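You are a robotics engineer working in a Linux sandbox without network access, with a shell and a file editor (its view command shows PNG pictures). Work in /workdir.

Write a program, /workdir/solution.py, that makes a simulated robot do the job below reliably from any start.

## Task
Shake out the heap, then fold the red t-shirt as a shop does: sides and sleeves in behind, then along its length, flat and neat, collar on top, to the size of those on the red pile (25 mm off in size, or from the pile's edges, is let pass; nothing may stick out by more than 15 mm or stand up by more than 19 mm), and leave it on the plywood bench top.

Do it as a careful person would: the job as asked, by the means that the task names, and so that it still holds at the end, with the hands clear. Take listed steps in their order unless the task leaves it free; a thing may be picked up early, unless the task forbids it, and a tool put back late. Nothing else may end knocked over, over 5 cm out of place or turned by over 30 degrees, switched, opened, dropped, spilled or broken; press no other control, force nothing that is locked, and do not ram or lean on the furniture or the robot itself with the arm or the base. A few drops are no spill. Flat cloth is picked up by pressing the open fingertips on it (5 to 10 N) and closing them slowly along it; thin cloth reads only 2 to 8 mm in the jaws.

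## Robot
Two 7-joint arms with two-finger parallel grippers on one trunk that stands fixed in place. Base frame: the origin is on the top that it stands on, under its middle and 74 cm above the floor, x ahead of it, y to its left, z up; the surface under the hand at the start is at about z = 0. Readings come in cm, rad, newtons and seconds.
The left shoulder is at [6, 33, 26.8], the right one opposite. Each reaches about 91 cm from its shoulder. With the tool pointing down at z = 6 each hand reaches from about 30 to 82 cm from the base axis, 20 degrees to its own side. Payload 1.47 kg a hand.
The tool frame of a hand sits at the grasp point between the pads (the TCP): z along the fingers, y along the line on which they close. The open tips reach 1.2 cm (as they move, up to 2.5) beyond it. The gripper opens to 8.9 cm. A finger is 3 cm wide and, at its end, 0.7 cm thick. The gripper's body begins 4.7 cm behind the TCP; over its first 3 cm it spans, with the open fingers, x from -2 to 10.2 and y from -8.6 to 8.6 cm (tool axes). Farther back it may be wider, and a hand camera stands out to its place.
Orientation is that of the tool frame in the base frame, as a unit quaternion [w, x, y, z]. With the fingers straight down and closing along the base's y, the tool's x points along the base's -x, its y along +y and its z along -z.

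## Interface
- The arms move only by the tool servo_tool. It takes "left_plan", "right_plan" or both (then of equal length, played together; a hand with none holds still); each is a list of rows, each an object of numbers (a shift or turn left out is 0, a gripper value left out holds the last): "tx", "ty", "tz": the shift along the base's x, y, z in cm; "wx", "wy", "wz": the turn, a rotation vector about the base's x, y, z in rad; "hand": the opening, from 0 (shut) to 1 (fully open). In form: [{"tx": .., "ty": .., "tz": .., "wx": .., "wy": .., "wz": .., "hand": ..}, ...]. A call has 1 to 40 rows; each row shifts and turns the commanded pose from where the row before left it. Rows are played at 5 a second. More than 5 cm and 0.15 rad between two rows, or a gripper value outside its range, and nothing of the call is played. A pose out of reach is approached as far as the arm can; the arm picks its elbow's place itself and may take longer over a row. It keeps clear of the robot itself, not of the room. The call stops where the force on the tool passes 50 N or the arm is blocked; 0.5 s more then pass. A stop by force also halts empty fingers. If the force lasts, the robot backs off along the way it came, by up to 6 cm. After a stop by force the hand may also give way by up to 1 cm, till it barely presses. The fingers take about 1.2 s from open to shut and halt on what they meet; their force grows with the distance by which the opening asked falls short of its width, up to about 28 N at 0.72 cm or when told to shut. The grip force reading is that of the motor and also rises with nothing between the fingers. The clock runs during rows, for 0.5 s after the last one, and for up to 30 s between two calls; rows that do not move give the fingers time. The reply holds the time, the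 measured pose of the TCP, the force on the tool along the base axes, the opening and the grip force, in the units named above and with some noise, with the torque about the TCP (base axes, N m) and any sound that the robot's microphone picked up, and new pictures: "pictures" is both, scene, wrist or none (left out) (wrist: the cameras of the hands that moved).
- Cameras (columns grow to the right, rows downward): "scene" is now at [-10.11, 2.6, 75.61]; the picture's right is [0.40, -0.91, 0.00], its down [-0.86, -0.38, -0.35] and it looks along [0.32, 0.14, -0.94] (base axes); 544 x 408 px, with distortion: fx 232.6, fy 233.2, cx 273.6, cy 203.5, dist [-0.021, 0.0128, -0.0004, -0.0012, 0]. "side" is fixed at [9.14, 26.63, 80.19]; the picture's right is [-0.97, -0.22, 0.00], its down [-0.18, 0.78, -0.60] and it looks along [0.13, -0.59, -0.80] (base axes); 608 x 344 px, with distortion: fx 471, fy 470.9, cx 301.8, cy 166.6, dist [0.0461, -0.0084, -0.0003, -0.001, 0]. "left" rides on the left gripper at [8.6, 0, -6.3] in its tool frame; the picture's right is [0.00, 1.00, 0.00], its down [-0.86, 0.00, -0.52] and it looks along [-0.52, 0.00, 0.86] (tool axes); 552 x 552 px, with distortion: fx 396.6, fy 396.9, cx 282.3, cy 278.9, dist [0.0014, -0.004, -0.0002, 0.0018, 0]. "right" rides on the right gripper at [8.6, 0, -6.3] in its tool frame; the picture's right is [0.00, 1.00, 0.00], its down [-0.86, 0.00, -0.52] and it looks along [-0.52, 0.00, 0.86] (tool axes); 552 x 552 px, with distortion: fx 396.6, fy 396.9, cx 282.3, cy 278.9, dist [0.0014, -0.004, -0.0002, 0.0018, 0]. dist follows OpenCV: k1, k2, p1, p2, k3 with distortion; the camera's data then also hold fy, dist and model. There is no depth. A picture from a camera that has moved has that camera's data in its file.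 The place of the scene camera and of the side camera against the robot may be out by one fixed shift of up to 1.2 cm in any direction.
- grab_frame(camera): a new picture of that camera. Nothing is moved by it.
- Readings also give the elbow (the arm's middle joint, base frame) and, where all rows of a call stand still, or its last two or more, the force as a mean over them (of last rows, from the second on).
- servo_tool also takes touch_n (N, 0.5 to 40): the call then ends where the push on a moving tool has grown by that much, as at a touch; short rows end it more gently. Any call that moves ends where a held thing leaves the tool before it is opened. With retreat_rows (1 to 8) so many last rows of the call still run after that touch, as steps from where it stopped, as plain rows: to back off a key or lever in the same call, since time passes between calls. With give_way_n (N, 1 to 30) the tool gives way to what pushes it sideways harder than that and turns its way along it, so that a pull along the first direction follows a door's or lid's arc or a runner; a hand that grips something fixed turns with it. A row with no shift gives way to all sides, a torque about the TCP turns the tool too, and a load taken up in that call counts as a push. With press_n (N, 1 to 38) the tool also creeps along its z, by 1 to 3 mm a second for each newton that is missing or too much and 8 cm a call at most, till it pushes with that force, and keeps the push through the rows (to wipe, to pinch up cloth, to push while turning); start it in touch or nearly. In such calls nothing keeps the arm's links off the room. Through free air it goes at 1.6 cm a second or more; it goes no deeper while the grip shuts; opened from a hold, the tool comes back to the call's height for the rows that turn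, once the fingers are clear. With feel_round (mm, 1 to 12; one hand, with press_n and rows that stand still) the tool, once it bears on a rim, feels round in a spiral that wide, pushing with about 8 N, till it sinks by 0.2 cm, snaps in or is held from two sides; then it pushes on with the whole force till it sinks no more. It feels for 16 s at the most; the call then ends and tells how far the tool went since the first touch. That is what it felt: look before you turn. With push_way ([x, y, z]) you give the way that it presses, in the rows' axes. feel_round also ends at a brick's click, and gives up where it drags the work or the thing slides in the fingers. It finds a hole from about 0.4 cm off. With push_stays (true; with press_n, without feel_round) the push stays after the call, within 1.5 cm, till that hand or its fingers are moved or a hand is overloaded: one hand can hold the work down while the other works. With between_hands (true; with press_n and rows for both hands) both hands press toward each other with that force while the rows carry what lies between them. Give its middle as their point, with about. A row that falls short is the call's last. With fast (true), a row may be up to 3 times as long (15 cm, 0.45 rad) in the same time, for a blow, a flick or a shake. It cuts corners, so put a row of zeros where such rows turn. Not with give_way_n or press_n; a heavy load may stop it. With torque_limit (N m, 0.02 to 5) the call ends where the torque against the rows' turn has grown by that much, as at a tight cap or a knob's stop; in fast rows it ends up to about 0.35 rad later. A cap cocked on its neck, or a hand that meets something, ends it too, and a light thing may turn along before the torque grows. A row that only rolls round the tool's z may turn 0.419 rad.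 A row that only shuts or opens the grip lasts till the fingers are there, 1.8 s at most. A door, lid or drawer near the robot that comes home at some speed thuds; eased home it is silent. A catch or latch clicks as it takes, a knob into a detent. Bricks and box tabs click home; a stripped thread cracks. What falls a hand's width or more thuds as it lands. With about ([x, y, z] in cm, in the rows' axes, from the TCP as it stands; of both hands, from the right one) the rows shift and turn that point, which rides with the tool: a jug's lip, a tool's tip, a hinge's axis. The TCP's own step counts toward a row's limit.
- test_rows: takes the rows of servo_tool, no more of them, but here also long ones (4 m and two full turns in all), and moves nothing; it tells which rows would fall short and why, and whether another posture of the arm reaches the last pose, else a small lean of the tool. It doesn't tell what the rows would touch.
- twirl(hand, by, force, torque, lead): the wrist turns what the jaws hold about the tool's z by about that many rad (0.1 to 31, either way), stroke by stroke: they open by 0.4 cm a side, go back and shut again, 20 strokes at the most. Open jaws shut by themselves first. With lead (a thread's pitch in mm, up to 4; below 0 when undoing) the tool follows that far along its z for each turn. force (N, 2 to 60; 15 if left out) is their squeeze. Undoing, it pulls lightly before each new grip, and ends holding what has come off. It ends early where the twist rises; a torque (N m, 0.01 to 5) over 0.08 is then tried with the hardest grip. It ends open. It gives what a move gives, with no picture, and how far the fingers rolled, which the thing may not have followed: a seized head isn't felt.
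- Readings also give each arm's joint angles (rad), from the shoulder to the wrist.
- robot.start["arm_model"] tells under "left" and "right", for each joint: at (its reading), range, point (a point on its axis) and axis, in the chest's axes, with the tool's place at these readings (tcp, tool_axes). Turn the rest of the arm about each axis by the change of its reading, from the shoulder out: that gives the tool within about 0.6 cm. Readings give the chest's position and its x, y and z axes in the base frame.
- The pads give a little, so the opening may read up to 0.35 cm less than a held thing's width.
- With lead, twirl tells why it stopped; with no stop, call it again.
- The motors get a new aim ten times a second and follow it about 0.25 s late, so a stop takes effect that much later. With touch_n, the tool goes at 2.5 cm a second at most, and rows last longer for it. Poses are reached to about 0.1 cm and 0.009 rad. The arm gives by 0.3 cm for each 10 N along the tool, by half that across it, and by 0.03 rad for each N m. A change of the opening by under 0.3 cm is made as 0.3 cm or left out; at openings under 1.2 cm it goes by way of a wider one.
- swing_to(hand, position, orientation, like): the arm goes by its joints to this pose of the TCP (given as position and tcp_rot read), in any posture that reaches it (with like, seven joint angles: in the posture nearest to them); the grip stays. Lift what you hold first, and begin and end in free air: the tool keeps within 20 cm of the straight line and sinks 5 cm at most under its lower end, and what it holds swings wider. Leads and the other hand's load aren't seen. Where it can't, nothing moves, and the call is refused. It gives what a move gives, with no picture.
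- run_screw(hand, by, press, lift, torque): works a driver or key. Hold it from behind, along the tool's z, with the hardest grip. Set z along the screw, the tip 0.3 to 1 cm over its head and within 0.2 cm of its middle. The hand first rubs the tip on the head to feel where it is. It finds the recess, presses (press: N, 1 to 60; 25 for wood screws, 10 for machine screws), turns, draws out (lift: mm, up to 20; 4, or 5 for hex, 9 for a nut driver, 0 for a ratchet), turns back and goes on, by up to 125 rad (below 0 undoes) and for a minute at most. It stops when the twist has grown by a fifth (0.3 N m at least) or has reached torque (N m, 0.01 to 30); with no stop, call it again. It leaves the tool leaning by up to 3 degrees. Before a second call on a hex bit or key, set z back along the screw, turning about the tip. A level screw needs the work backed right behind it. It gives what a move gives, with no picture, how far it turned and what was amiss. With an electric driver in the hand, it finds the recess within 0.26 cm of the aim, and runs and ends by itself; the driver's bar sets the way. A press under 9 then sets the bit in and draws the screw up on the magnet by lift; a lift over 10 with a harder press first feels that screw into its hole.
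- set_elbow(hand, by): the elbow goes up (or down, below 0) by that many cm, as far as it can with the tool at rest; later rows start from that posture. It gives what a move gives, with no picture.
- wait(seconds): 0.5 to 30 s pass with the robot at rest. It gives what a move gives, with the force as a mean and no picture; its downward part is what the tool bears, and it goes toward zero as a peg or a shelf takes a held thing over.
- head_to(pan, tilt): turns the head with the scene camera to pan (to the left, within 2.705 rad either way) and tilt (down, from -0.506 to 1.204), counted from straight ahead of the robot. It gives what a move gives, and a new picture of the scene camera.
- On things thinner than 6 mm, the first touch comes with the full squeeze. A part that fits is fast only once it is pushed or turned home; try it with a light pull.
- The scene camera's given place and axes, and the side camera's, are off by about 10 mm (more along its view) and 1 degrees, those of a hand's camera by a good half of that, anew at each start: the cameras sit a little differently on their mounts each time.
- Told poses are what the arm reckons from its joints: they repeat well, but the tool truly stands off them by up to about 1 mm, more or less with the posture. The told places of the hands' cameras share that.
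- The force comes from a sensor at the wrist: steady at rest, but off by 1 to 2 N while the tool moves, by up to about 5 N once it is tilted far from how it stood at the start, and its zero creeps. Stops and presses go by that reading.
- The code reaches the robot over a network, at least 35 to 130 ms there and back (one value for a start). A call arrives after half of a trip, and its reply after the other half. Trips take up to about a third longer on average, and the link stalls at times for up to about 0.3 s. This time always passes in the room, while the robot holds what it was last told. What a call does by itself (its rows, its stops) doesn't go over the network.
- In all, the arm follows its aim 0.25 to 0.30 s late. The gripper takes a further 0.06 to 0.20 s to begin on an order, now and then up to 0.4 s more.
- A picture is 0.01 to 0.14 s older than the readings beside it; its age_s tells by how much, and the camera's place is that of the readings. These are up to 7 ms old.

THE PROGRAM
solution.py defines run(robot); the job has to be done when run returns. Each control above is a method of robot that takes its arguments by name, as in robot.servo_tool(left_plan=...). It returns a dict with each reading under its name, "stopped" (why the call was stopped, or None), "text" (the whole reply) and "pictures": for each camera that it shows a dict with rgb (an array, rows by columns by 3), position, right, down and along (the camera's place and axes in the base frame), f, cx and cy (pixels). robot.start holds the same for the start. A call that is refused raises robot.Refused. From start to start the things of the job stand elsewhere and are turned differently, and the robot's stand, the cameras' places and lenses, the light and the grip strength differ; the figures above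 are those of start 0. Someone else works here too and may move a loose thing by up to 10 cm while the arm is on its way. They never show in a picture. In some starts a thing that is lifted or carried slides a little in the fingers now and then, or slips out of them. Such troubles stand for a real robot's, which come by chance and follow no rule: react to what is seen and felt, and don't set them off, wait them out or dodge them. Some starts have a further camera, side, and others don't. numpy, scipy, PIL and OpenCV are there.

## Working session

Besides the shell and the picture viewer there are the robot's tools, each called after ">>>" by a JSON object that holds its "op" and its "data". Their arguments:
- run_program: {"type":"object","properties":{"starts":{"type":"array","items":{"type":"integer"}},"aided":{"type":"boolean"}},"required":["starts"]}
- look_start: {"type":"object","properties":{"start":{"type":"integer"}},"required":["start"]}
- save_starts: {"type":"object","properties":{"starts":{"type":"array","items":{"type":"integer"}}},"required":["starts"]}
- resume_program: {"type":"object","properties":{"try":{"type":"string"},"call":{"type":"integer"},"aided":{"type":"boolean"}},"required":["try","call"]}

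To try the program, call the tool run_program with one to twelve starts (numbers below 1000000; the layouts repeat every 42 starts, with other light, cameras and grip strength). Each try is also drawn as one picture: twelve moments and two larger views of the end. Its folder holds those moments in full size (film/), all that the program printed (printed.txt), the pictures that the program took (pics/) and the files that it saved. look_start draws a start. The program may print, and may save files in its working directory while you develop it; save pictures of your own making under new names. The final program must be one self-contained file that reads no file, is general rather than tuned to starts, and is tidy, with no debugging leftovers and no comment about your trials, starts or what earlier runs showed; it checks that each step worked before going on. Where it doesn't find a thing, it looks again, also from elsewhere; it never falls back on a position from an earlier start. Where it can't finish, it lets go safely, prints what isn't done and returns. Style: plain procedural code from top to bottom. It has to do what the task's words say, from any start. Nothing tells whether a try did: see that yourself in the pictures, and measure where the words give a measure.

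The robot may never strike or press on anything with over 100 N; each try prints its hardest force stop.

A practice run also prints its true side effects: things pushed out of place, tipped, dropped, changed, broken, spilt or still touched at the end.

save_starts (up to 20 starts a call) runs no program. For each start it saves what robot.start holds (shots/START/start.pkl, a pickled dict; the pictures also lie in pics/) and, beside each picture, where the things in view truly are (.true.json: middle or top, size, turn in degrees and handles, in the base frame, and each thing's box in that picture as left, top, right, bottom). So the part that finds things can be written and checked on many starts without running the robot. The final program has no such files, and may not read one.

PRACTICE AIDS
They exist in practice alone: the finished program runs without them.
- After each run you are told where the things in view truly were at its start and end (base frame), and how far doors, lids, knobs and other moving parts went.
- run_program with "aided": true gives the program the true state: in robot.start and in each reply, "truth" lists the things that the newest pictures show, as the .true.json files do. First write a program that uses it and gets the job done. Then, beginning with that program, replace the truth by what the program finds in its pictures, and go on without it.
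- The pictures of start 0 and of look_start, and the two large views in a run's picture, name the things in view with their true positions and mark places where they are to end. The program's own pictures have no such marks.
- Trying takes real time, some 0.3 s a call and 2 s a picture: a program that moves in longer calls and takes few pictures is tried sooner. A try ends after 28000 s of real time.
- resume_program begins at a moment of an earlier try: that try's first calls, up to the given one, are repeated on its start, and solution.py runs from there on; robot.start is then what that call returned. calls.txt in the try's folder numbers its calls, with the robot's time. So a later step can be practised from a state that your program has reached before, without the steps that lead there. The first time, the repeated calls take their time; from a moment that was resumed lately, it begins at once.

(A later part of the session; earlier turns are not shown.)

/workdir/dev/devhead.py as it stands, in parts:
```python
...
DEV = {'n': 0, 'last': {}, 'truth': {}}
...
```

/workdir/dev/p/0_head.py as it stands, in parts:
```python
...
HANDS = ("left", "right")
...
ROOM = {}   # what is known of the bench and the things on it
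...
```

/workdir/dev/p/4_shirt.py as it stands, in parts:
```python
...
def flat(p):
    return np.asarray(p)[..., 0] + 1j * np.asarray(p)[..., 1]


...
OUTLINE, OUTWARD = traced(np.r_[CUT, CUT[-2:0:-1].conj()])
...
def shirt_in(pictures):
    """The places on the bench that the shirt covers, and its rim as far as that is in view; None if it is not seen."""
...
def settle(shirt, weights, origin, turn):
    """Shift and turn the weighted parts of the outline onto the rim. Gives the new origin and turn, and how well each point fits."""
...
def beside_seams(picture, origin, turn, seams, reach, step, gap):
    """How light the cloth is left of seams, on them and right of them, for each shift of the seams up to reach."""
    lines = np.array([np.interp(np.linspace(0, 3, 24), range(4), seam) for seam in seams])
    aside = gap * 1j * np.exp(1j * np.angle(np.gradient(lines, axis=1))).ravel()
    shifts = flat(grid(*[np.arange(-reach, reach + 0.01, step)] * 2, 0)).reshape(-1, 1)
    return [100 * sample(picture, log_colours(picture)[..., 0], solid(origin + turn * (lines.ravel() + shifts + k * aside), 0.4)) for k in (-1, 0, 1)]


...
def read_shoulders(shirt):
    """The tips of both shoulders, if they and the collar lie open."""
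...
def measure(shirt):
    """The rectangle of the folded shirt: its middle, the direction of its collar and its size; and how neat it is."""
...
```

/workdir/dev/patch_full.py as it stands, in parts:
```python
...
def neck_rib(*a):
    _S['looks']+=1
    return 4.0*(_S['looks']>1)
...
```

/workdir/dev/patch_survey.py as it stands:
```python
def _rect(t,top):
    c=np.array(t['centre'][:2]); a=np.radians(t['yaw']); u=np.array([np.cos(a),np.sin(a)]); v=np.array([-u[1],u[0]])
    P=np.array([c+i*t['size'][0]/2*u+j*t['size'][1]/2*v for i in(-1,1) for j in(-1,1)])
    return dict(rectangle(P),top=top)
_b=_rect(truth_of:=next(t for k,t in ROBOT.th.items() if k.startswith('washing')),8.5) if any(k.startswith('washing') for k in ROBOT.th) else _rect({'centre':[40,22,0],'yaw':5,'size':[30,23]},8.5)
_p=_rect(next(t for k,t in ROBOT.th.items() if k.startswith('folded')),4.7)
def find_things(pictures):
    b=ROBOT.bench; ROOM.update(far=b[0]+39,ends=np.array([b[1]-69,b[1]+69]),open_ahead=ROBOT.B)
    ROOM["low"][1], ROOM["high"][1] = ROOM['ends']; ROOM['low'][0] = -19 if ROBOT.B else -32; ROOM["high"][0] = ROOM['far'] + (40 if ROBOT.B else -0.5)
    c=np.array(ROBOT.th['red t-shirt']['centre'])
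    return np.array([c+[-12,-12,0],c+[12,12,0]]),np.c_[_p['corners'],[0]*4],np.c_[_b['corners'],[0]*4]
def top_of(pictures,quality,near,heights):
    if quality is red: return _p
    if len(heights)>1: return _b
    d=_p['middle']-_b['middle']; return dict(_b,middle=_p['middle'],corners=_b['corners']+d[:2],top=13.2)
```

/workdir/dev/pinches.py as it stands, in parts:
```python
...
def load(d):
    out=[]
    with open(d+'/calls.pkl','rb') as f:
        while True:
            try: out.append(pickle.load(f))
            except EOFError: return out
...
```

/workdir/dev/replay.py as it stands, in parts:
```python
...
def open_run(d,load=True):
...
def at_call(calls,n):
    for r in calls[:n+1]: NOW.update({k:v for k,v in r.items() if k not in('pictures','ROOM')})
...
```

View /workdir/runs/029_start75/film.png

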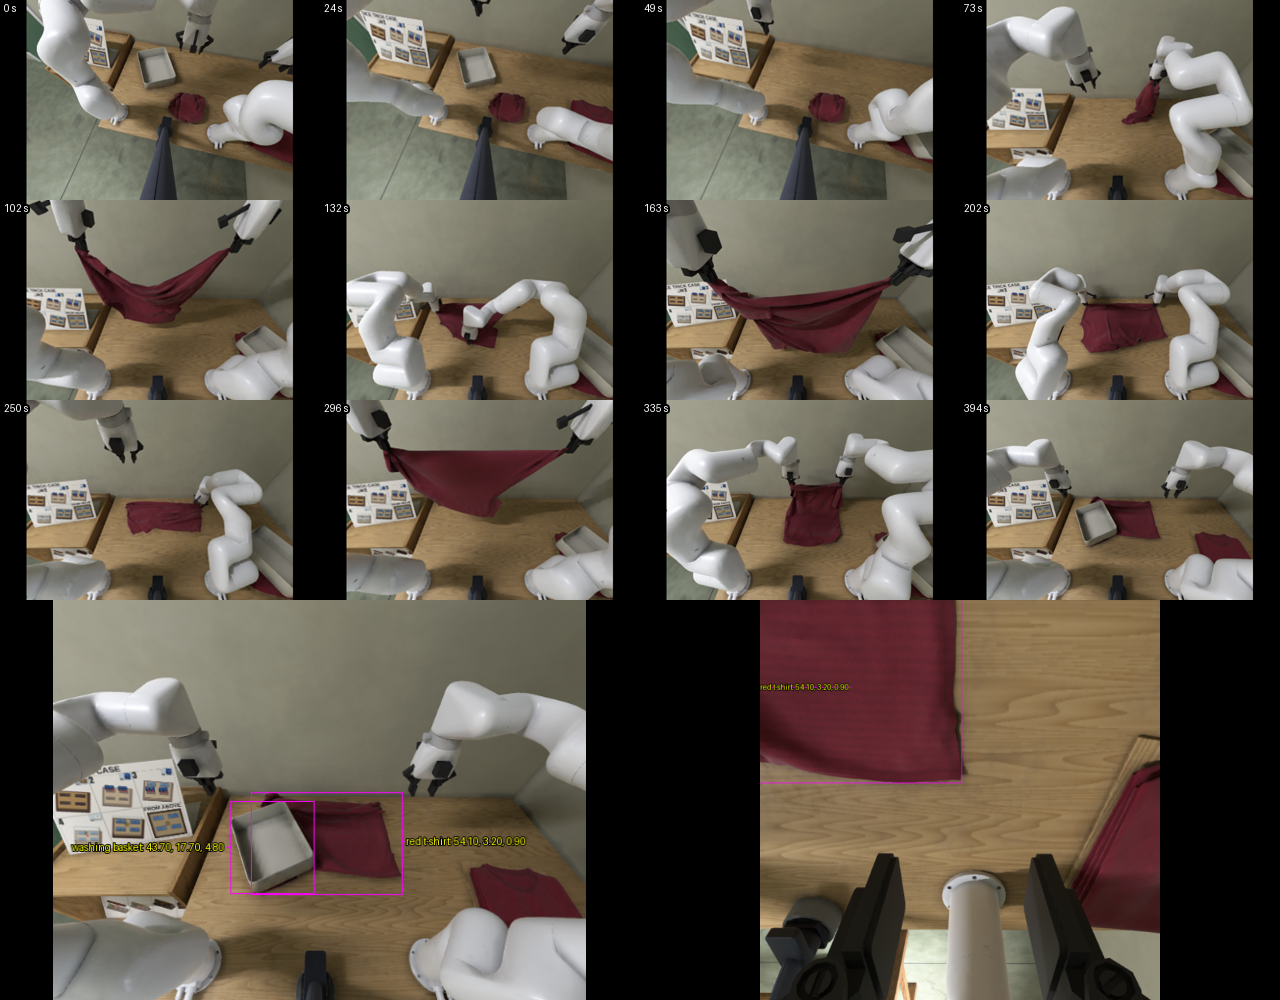

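```bash
cd /workdir; export OPENBLAS_NUM_THREADS=1; python3 - <<'E'
exec(open('/workdir/dev/replay.py').read())
for d in sorted(glob.glob('/workdir/runs/029_start*')):
    calls=open_run(d,False)
    for k,r in enumerate(calls):
        a=r['args'] or {}
        if a.get('press_n'):
            for h in HANDS:
                if h+'_plan' in a and r[h+'_grasp_force']<16:
                    print(d[-8:],k,h,r['tag'][12:30],round(r['clock']-calls[k-1]['clock'],1),[(c.get(h+'_grip_width'),c.get(h+'_grasp_force')) for c in calls[k:k+5]])
E
cat > dev/neck5.py <<'E'
exec(open('/workdir/dev/tops.py').read().split("if __name__")[0])
RIB=np.array([[61.3+4.2j,60.2+1.5j,60.2-1.5j,61.3-4.2j]])
def band(pictures,origin,turn,gap=1.9):
    out=[-9]
    for p in pictures:
        l,on,r=beside_seams(p,origin,turn,RIB,1.5,0.25,gap)
        out.append(np.median(np.nan_to_num(np.minimum(l,r)-on,nan=-1.),axis=1).max())
    return round(float(max(out)),1)
for d in sorted(sum([glob.glob('/workdir/runs/'+a+'_start*') for a in sys.argv[1].split()],[])):
    try: calls=open_run(d)
    except Exception: continue
    s=d.split('/')[-1]
    for k,r in enumerate(calls[:-1]):
        if not('look_down' in r['tag'] and r['pictures'] and r['T']): continue
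        nxt=[c for c in calls[k+1:k+4] if 'set_elbow' not in c['tag']]
        at_call(calls,k); ROOM.update(r['ROOM']); log=lambda *a:None
        ps=[p for c,p in r['pictures'].items() if c in HANDS]
        if re.search('find_shirt<(shake_by|shake_out<|lay_strip|fold_length|pat_flat|fold_sides|lay_down)',r['tag']) and len(ps)==2:
            sh=shirt_in(ps)
            if not sh: continue
            if 'shake' in r['tag']:
                if read_shoulders(sh) is None: continue
                f=max(DEV['finds'][-6:],key=lambda f:f[0]); o,t=f[1]
                c=flat(np.array(r['T']['own_corners'])); face=((c[2]-c[3])/t).imag<0
            else:
                try: ROOM.setdefault('collar','left'); m=measure(sh)
                except Exception as e: continue
                collar=1.0*(OUTLINE.real>65.5); o,t,fits=settle(sh,collar,m['middle']+m['along']*(m['length']/2-68.2),m['along']); face=f"collar {m['collar']:.2f} creases {m['creases']:.1f}"
            print(s,k,r['tag'].split('<')[2],face,[round(float(neck_rib(ps,o,t,sd)),1) for sd in (1,-1)],band(ps,o,t),band(ps,o,t,1.6))
E
python3 dev/neck5.py '029 028 027 026 025'
```

```text
start107 48 left take_trailing<spre 6.4 [(0.72, 0.1), (3.43, 0.0), (3.43, 0.0), (3.43, 0.0), (4.56, 0.1)]
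_start43 25 left pick_up<shake_out< 3.3 [(0.0, 8.2), (3.49, 0.0), (3.49, 0.1), (3.49, 0.1), (3.49, 0.0)]
_start43 28 right pick_up<shake_out< 11.5 [(0.61, 13.3), (0.47, 28.1), (0.47, 27.9), (0.47, 27.8), (3.49, 0.1)]
_start49 82 left lift_by_fold<fold_ 12.2 [(0.64, 5.0), (0.41, 28.2), (0.41, 28.5), (0.41, 27.8), (0.41, 27.9)]
_start51 65 left lift_by_fold<fold_ 11.6 [(0.36, 9.7), (0.36, 9.3), (0.36, 9.3), (0.36, 9.6), (0.36, 9.1)]
_start51 74 right lift_by_fold<fold_ 13.2 [(0.43, 7.9), (0.4, 6.8), (0.4, 6.9), (0.4, 6.8), (0.4, 6.4)]
_start54 26 right pick_up<shake_out< 7.3 [(0.6, 14.5), (0.4, 24.5), (0.4, 25.1), (0.4, 24.5), (3.48, 0.1)]
_start58 26 right pick_up<shake_out< 3.7 [(0.84, 15.4), (0.72, 13.1), (0.72, 12.5), (0.72, 12.4), (3.53, 0.0)]
_start58 32 right take_trailing<take 3.2 [(0.68, 13.9), (0.61, 12.4), (0.61, 13.1), (0.61, 12.7), (0.57, 19.1)]
_start58 68 left lift_by_fold<fold_ 7.9 [(0.19, 14.2), (0.19, 14.4), (0.19, 14.4), (0.19, 13.7), (3.5, 0.0)]
_start58 74 right lift_by_fold<fold_ 11.7 [(0.53, 5.1), (0.49, 4.7), (0.42, 2.7), (0.42, 2.8), (3.53, 0.1)]
_start59 43 right spread<fold_shirt 8.5 [(0.43, 9.0), (0.4, 7.7), (0.4, 8.0), (0.4, 8.1), (0.36, 7.2)]
_start59 57 left lift_by_fold<fold_ 11.7 [(0.36, 11.3), (0.36, 11.1), (0.36, 11.0), (0.36, 10.7), (0.36, 11.1)]
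_start75 42 right spread<fold_shirt 7.5 [(0.36, 15.2), (0.32, 24.8), (0.32, 24.8), (0.32, 24.7), (0.32, 25.0)]
_start75 66 right lift_by_fold<fold_ 11.7 [(0.48, 5.9), (0.48, 5.8), (0.48, 5.7), (0.48, 5.3), (0.48, 5.4)]
_start79 25 right pick_up<shake_out< 8.4 [(0.65, 14.6), (0.47, 27.3), (0.47, 27.8), (0.47, 28.1), (3.47, 0.0)]
_start79 57 left take_trailing<take 3.4 [(0.37, 10.3), (3.47, 0.1), (4.5, 0.0), (0.37, 28.2), (0.31, 27.9)]
025_start2 8 lay_strip collar 0.99 creases 8.1 [2.7, 2.7] 7.2 5.8
025_start2 12 fold_length collar 0.99 creases 9.1 [3.0, 2.9] 7.1 4.3
027_start2 5 fold_length collar 0.99 creases 6.7 [3.3, 2.9] 6.9 4.6
028_start7 72 lay_strip collar 0.91 creases 13.4 [2.7, 3.8] 5.5 5.3
028_start7 76 fold_length collar 0.93 creases 9.6 [3.0, 4.0] 6.6 5.2
028_start7 104 pat_flat collar 0.96 creases 8.9 [3.0, 3.6] 5.4 4.2
029_start103 39 shake_by_ends False [0.9, 0.8] -0.1 0.6
029_start107 39 shake_by_ends False [1.0, 0.9] 4.9 4.3
029_start43 64 shake_by_ends False [0.9, 1.0] 0.9 1.0
029_start43 66 shake_by_ends False [1.4, 1.0] 1.9 1.5
029_start49 65 shake_by_ends True [1.8, 3.2] 6.9 6.0
029_start49 67 shake_by_ends True [2.1, 2.4] 7.2 5.8
029_start51 39 shake_by_ends True [2.4, 4.0] 5.3 4.2
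029_start51 40 shake_by_ends True [2.1, 4.0] 5.6 4.2
029_start58 49 shake_by_ends False [0.8, 0.5] -1.0 -1.0
029_start59 39 shake_by_ends True [2.6, 3.2] 7.5 5.2
029_start59 41 shake_by_ends True [2.4, 3.3] 7.5 4.0
029_start62 39 shake_by_ends True [2.2, 3.8] 5.0 4.0
029_start62 40 shake_by_ends True [2.2, 3.5] 5.8 3.1
029_start62 75 lay_strip collar 0.92 creases 16.8 [3.7, 3.0] 12.3 11.7
029_start72 53 shake_by_ends True [1.4, 2.6] 6.6 5.0
029_start75 40 shake_by_ends True [2.3, 2.7] 6.3 4.7
029_start75 89 shake_by_ends False [0.9, 0.6] 1.7 1.4
029_start75 91 shake_by_ends False [0.8, 0.6] 2.2 1.4
029_start79 37 shake_by_ends False [1.2, 0.7] 1.5 1.0
029_start79 71 shake_by_ends True [3.3, 2.8] 4.6 4.8
```

```bash
cd /workdir; export OPENBLAS_NUM_THREADS=1; python3 - <<'E'
import glob,pickle,numpy as np,collections
S=collections.defaultdict(list)
for d in sorted(glob.glob('/workdir/runs/0[12]*_start*')):
    try: f=open(d+'/calls.pkl','rb')
    except: continue
    calls=[]
    while True:
        try: calls.append(pickle.load(f))
        except Exception: break
    for k,r in enumerate(calls[:-1]):
        a=r.get('args') or {}
        if a.get('press_n'):
            hs=[h for h in ('left','right') if h+'_plan' in a]
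            for h in hs:
                if r[h+'_grip_width']<0.1 or r[h+'_grip_width']>2: continue
                key=(d.split('/')[-1][:3],tuple(round(w['hand']*8.88,1) if 'hand' in w else '-' for w in a[h+'_plan']))
                S[key].append((r[h+'_grasp_force'],calls[k+1].get(h+'_grasp_force',np.nan),r['clock']-calls[k-1]['clock'],r[h+'_grip_width']))
for k,v in S.items():
    v=np.array(v); print(k,len(v),'F',np.percentile(v[:,0],[0,10,25,50]).round(0),'next',np.percentile(v[:,1],[0,10,25,50]).round(0),'t',np.percentile(v[:,2],[10,50,90]).round(1),'w',np.median(v[:,3]))
E
```

```text
('012', ('-', '-', 0.0, '-')) 94 F [ 4. 10. 15. 22.] next [ 0. 10. 16. 22.] t [2.8 3.2 6.3] w 0.48
('015', ('-', '-', 0.0, '-')) 121 F [ 3.  7. 11. 21.] next [ 0.  0. 10. 22.] t [2.7 3.3 6.3] w 0.48
('015', ('-', '-', '-', '-', 0.0, '-')) 12 F [ 3.  7.  9. 25.] next [ 3.  7. 18. 25.] t [3.6 5.9 6.7] w 0.36
('016', ('-', '-', 0.0, '-')) 143 F [ 3.  6. 11. 20.] next [ 3.  6. 13. 22.] t [2.7 3.3 6.3] w 0.47
('017', ('-', '-', 0.0, '-')) 110 F [ 3.  5. 10. 21.] next [ 2.  5. 14. 22.] t [2.7 3.5 6.3] w 0.48
('018', ('-', '-', 0.0, '-')) 4 F [ 3.  4.  4. 11.] next [28. 28. 28. 28.] t [3.3 4.8 6.2] w 0.45499999999999996
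('019', ('-', '-', 0.0, '-')) 6 F [5. 5. 6. 7.] next [ 9. 18. 27. 28.] t [3.1 6.3 6.3] w 0.42
('020', ('-', '-', 0.0, '-')) 4 F [ 8. 14. 23. 28.] next [ 6. 12. 22. 28.] t [3.1 4.7 6.3] w 0.42
('021', ('-', '-', 0.0, '-')) 4 F [ 5.  5.  6. 12.] next [ 4. 11. 22. 28.] t [3.3 4.8 6.3] w 0.45499999999999996
('022', ('-', '-', 0.0, '-')) 4 F [28. 28. 28. 28.] next [28. 28. 28. 28.] t [3.1 3.1 3.2] w 0.41
('023', ('-', '-', 0.0, '-')) 2 F [ 4.  6. 10. 16.] next [28. 28. 28. 28.] t [6.3 6.3 6.3] w 0.32499999999999996
('025', ('-', '-', 0.0, 0.8, 0.0, '-')) 4 F [20. 20. 20. 20.] next [20. 20. 20. 21.] t [5.1 6.3 7.6] w 0.36
('027', ('-', '-', 0.0, 0.8, 0.0, '-')) 2 F [22. 22. 22. 22.] next [21. 21. 22. 22.] t [7.3 7.3 7.3] w 0.275
('028', ('-', '-', 0.0, 0.8, 0.0, '-')) 116 F [ 3. 18. 21. 25.] next [ 2. 18. 21. 25.] t [3.5 4.8 8.7] w 0.4
('029', ('-', '-', 0.0, 0.8, 0.0, '-')) 144 F [ 0. 15. 20. 24.] next [ 0. 17. 20. 24.] t [3.5 7.1 9.3] w 0.4
```

```bash
cd /workdir; export OPENBLAS_NUM_THREADS=1; cp -r dev/p dev/p_029; cat dev/ed.py; cat dev/patch_full.py; cat dev/mm.sh; cat dev/mock.py
```

```text
import re
def sub(path, old, new):
    s=open(path).read()
    assert s.count(old)==1, (path, old, s.count(old))
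    open(path,'w').write(s.replace(old,new))
def fn(path, name, new):
    s=open(path).read()
    m=re.search(r'^def '+name+r'\(.*?(?=^\n\n(?:def |# ---)|\Z)', s, re.S|re.M)
    assert m, name
    open(path,'w').write(s[:m.start()]+new.strip('\n')+'\n'+s[m.end():])
C='/workdir/dev/p/5_cloth.py'; S='/workdir/dev/p/3_survey.py'; R='/workdir/dev/p/4_shirt.py'; A='/workdir/dev/p/1_arms.py'; X='/workdir/dev/x_full.py'; E='/workdir/dev/p/2_eyes.py'; H='/workdir/dev/p/0_head.py'; P='/workdir/dev/patch_full.py'
exec(open('/workdir/dev/patch_survey.py').read())
_S={'last':'heap','n':0,'w':int(os.environ.get('W',1)),'looks':0}
def find_basket(robot,near):
    look_closely(robot,near,near[2]); return near,_b['axis']
_full=np.r_[CUT, CUT[-2:0:-1].conj()]
def _frames():
    f=sys._getframe(1); d={}
    while f: d.setdefault(f.f_code.co_name,f.f_locals); f=f.f_back
    return d
def _shape():
    F=_frames(); m,f=ROOM['middle']+1.5*SIDE[ROOM['collar']],ROOM['lay_end']
    if 'take_lowest' in F:
        c=F['take_lowest']; t=c['travel']; d=t/abs(t); n=c['start']+4*d
        return [n,n+25*d+12j*d,n+25*d-12j*d]
    if 'take_trailing' in F:
        c=F['spread']; s,y=c['side'],c['y']
        return [26+1j*(y+23*s),26+1j*(y-23*s),55+1j*(y-10*s),55+1j*(y+23*s)]
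    if 'shake_by_ends' in F:
        y=F['shake_by_ends']['y']; w=_S['w']
        if os.environ.get('HEM')=='1': return np.array([f+37j,f-5+37j,f-10+24j,24+24j,24-23j,f-10-24j,f-5-37j,f-37j])+1j*y
        if os.environ.get('HEM')=='2': return np.array([f+35j*w,f-36+8j*w,f-18-14j*w,f-15-35j*w,f-35j*w])+1j*y
        t=np.exp(1j*w*np.radians(139))
        P=(_full-(25-6.4j*w))*t+1j*y; P+=26-P.real.min()
        return np.clip(P.real,12,f)+1j*P.imag
    if 'shake_by_hem' in F:
        P=26+68.7-_full+1j*between(0.0, ROOM['free'], 28.0)
        return np.clip(P.real,12,f)+1j*P.imag
    if 'lay_spread' in F:
        w=SIDE[ROOM['collar']]
        P=50+1j*m+(_full-34.3)*1j*w
        return np.clip(P.real,22.5,f)+1j*P.imag
    if 'lay_strip' in F:
        w=SIDE[ROOM['collar']]; f=F['lay_strip']['far'].real
        P=f-14.2+1j*m+(_full-34.3)*1j*w
        return np.clip(P.real,f-28.5,f)+1j*P.imag
    if 'fold_length' in F:
        c=F['fold_length']; _S['pack']=c['fold']-(c['travel']-18.5)*c['along']+1j*np.array([-18.5-14j,-18.5+14j,18.5+14j,18.5-14j]); return _S['pack']
    if 'pat_flat' in F: return _S['pack']
    h=flat(np.array(ROBOT.th['red t-shirt']['centre'])); return h+12*np.exp(1j*np.arange(0,6.2,.7))
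def merged(pictures,quality,points):
    P=(np.array(_shape())-flat(points[0,0]))*4
    m=np.zeros(points.shape[:2],np.uint8); cv2.fillPoly(m,[np.round(np.c_[P.imag,P.real]).astype(np.int32)],1)
    return m.astype(float)
def seam_depth(*a): return 8.0
def neck_rib(*a):
    _S['looks']+=1
    return 4.0*(_S['looks']>1)
def creases(*a): return 5.0
def relief(pictures,f):
    _S['pat']=_S.get('pat',0)+1
    own=flat(grid(np.arange(-16.5,16.6,.5),np.arange(-12.4,12.5,.5),0)).ravel()
    return f['middle']+f['along']*own, 1+(own.real<4)*(2+0.08*abs(own.imag))*(_S['pat']<2)
_faults=faults
def faults(f,*a): return _faults(dict(f,collar=1.0,beyond=0,width=a[1]),*a)
def true_front_up(): return None
def log_grip(h): pass
_st=M.servo_tool
def _servo(s,**k):
    if k.get('touch_n') in (2.5,4.5):
        F=_frames(); L=(75 if 'shake_by_ends' in F else 47 if 'shake_by_hem' in F else 64 if 'lift_by_fold' in F else 60 if F['shake']['jaws']==SQUARE else 42)
        n=max(1,int(L-np.linalg.norm(tips('left')-tips('right'))))
        for h in HANDS: k[h+'_plan']=k[h+'_plan'][:n]
    if k.get('touch_n')==7.0:
        for h in HANDS:
            if h+'_plan' in k: k[h+'_plan']=k[h+'_plan'][:5]
    r=_st(s,**k)
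    r['pictures']={h:{'rgb':None,'position':tips(h)} for h in HANDS if h+'_plan' in k} if k.get('pictures') in('wrist','both') else {}
    r.pop('truth',None)
    return r
M.servo_tool=_servo
for h in HANDS: ROBOT.r[h+'_grasp_force']=0
_lc=look_closely
def look_closely(*a,**k):
    r=_lc(*a,**k)
    for h in HANDS: ROBOT.r[h+'_grasp_force']=NOW[h+'_grasp_force']=0
    return r
_lr=look_round
def look_round(*a):
    r=_lr(*a)
    for h in HANDS: ROBOT.r[h+'_grasp_force']=NOW[h+'_grasp_force']=0
    return r
if os.environ.get('ROWS'):
    _put=M.put
    def _pp(s,h,p,R,q=None):
        e,pts=_put(s,h,p,R,q)
        _S[h]=_S.get(h,0)+1
        if DEV['n'] in eval(os.environ['ROWS']) and _S[h]%2==0 and h[0] in os.environ.get('H','lr'):
            log('   row',h[0],np.round(p),'fing',np.round(R[:,2],1),'cam',np.round(R[:,0],1),'q',np.round(s.r[h+'_joint angles'],1),'model',np.round(posture(h,np.array(p),R)[2],1),round(float(posture(h,np.array(p),R)[1])),round(e,1))
        return e,pts
    M.put=_pp
#!/bin/bash
cd /workdir; for s in "$@"; do echo "== $s"; timeout 200 python3 dev/mock.py $s /workdir/dev/patch_full.py 2>&1 | tail -3; grep -E '!!|WARN|MISHAP|ROOMLESS' ${MD:-/tmp/mock}/log.txt | sed "s/'//g" | cut -c1-230| head -${N:-14}; grep '^#' ${MD:-/tmp/mock}/log.txt | tail -1; done
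"""joint-level mock: python3 dev/mock.py START [patch.py]  (catches exceptions, reports near hits)"""
import pickle, os, copy, sys, json, glob
src=open(os.environ.get('SOL','/workdir/solution.py')).read(); os.makedirs(''+os.environ.get('MD','/tmp/mock')+'',exist_ok=True); os.chdir(''+os.environ.get('MD','/tmp/mock')+'')
if os.path.exists('log.txt'): os.remove('log.txt')
exec(src)
PULL=float(os.environ.get('PULL',0.0))
def _rodr(axis, a):
    x, y, z = axis
    K = np.array([[0, -z, y], [z, 0, -x], [-y, x, 0]])
    return np.eye(3) + np.sin(a) * K + (1 - np.cos(a)) * K @ K
def _fk(m, q):
    R, t = np.eye(3), np.array([0, 0, 26.8]); pts, axes = [], []
    for k in range(7):
        p, a = np.array(m['point'][k]), np.array(m['axis'][k]); a = a / np.linalg.norm(a)
        pts.append(R @ p + t); axes.append(R @ a)
        Q = _rodr(a, q[k] - m['at'][k]); t = t + R @ (p - Q @ p); R = R @ Q
    return R @ np.array(m['tcp']) + t, R @ np.array(m['tool_axes']).T, np.array(pts), np.array(axes)
def _ik(m,q,p,R,n=4,pull=0):
    lim=np.array(m['range'])
    for it in range(n):
        pp,RR,pts,axes=_fk(m,q)
        e=np.r_[p-pp,30*Rotation.from_matrix(R@RR.T).as_rotvec()]
        J=np.r_[np.cross(axes,pp-pts).T,30*axes.T]
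        dq=J.T@np.linalg.solve(J@J.T+1*np.eye(6),e)
        if pull and it==0:
            nv=np.linalg.svd(J)[2][-1]; dq=dq-pull*nv*(nv@((q-lim.mean(1))/(lim[:,1]-lim[:,0])**2*37))
        q=np.clip(q+dq*min(1,0.3/(np.abs(dq).max()+1e-9)),lim[:,0]+.02,lim[:,1]-.02)
    pp,RR,pts,axes=_fk(m,q)
    return q,np.linalg.norm(np.r_[p-pp,30*Rotation.from_matrix(R@RR.T).as_rotvec()]),pts
class M:
    class Refused(Exception): pass
    def __init__(s,i):
        s.start=pickle.load(open(f'/workdir/shots/{i}/start.pkl','rb'))
        th={}
        for f in glob.glob(f'/workdir/shots/{i}/pics/*.true.json'):
            for t in json.load(open(f))['things']: th[t['name']]=t
        b=th['plywood bench top']['top']; s.bench=b
        if not any(k.startswith('folded') for k in th):
            th['folded']={'name':'folded','centre':[20,b[1]-40,3.7] if b[0]>25 else [36,b[1]+34,3.7],'yaw':90,'size':[28.6,37.2,2]}
        s.start['truth']=list(th.values()); s.th=th
        s.r=copy.deepcopy(s.start); s.m=s.start['arm_model']; s.B=b[0]<25
    def out(s): return s.r
    def put(s,h,p,R,q=None):
        x,y,z,w=Rotation.from_matrix(R).as_quat()
        s.r[h+'_position']=np.round(p,2).tolist(); s.r[h+'_tcp_rot']=[w,x,y,z]
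        q,e,pts=_ik(s.m[h],np.array(s.r[h+'_joint angles'] if q is None else q),np.array(p),R,4,PULL)
        s.r[h+'_joint angles']=q.tolist(); s.r[h+'_elbow']=pts[3].tolist()
        return e,pts
    def get(s,h):
        w,x,y,z=s.r[h+'_tcp_rot']; return np.array(s.r[h+'_position']),Rotation.from_quat([x,y,z,w]).as_matrix()
    def swing_to(s,hand,position,orientation,like=None):
        w,x,y,z=orientation; s.put(hand,position,Rotation.from_quat([x,y,z,w]).as_matrix(),like); s.r['clock']+=3.5; return s.out()
    def set_elbow(s,hand,by):
        p,R=s.get(hand); m=s.m[hand]; q=np.array(s.r[hand+'_joint angles']); z0=_fk(m,q)[2][3][2]
        for it in range(100):
            pp,RR,pts,axes=_fk(m,q); nv=np.linalg.svd(np.r_[np.cross(axes,pp-pts).T,30*axes.T])[2][-1]
            c=[_ik(m,q+d*nv,p,R) for d in (-.05,.05)]; b=max(c,key=lambda c:c[2][3][2])
            if b[2][3][2]<pts[3][2]+0.02 or pts[3][2]>z0+by: break
            q=b[0]
        s.put(hand,p,R,q); s.r['clock']+=1.5; return s.out()
    def head_to(s,**k): s.r['clock']+=1.3; return s.out()
    def wait(s,**k): return s.out()
    def grab_frame(s,camera): return s.out()
    def servo_tool(s,left_plan=None,right_plan=None,fast=False,**k):
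        plans={h:pl for h,pl in (('left',left_plan),('right',right_plan)) if pl}
        n=len(left_plan or right_plan); assert 1<=n<=40
        assert not (fast and 'press_n' in k)
        bad={}
        def warn(key,v,i):
            if v>0 and v>bad.get(key,(0,0))[0]: bad[key]=(round(float(v),1),i)
        for i in range(n):
            balls={}
            for h in HANDS:
                p,R=s.get(h)
                if h in plans:
                    row=plans[h][i]
                    d=np.array([row.get(a,0) for a in('tx','ty','tz')]);w=np.array([row.get(a,0) for a in('wx','wy','wz')])
                    assert np.linalg.norm(d)<=(15 if fast else 5) and np.linalg.norm(w)<=(.45 if fast else .15),(d,w)
                    s.put(h,p+d/2,Rotation.from_rotvec(w/2).as_matrix()@R)
                    p,R=p+d,Rotation.from_rotvec(w).as_matrix()@R
                    e,pts=s.put(h,p,R); warn(h+' short',e-1,i)
                    if 'hand' in row:
                        assert 0<=row['hand']<=1
                        s.r[h+'_grip_width']=max(row['hand']*8.88,0.4); s.r[h+'_grasp_force']=25 if row['hand']<0.04 else 0
                else: pts=_fk(s.m[h],np.array(s.r[h+'_joint angles']))[2]
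                sh,el,wr=np.array([6,33*SIDE[h],26.8]),pts[3],pts[5]
                B=np.r_[[sh+t*(el-sh) for t in (.3,.65,1)],[el+t*(wr-el) for t in (.35,.7,1)],p+HAND_BALLS@R.T]
                balls[h]=B; rad=BALL_RADII[-len(B):]
                if s.B: warn(h+' backwall',-10.5-el[0],i); warn(h+' sidewall',(B[:,1]+rad+1).max()-(s.bench[1]+69),i)
                else: warn(h+' farwall',(B[:,0]+rad).max()-(s.bench[0]+39),i); warn(h+' sidewall',(s.bench[1]-69)-(B[:,1]-rad-1).min(),i)
                warn(h+' table',(rad-B[:,2]).max(),i); warn(h+' j7',abs(s.r[h+'_joint angles'][6])-2.9,i)
            warn('arms',-(np.linalg.norm(balls['left'][:,None]-balls['right'],axis=-1)-rad[:,None]-rad).min(),i)
        s.r['clock']=round(s.r['clock']+0.2*n+0.6,1)
        if bad: log('  !!',bad,'of',n)
        return s.out()
if __name__=='__main__':
    ROBOT=M(int(sys.argv[1]))
    if len(sys.argv)>2: exec(open(sys.argv[2]).read())
    run(ROBOT)
```

```bash
cd /workdir; export OPENBLAS_NUM_THREADS=1; COLS=2 STEP=0.1 python3 dev/tops.py 029 '62:75,85'
```

```text
(no output)
```

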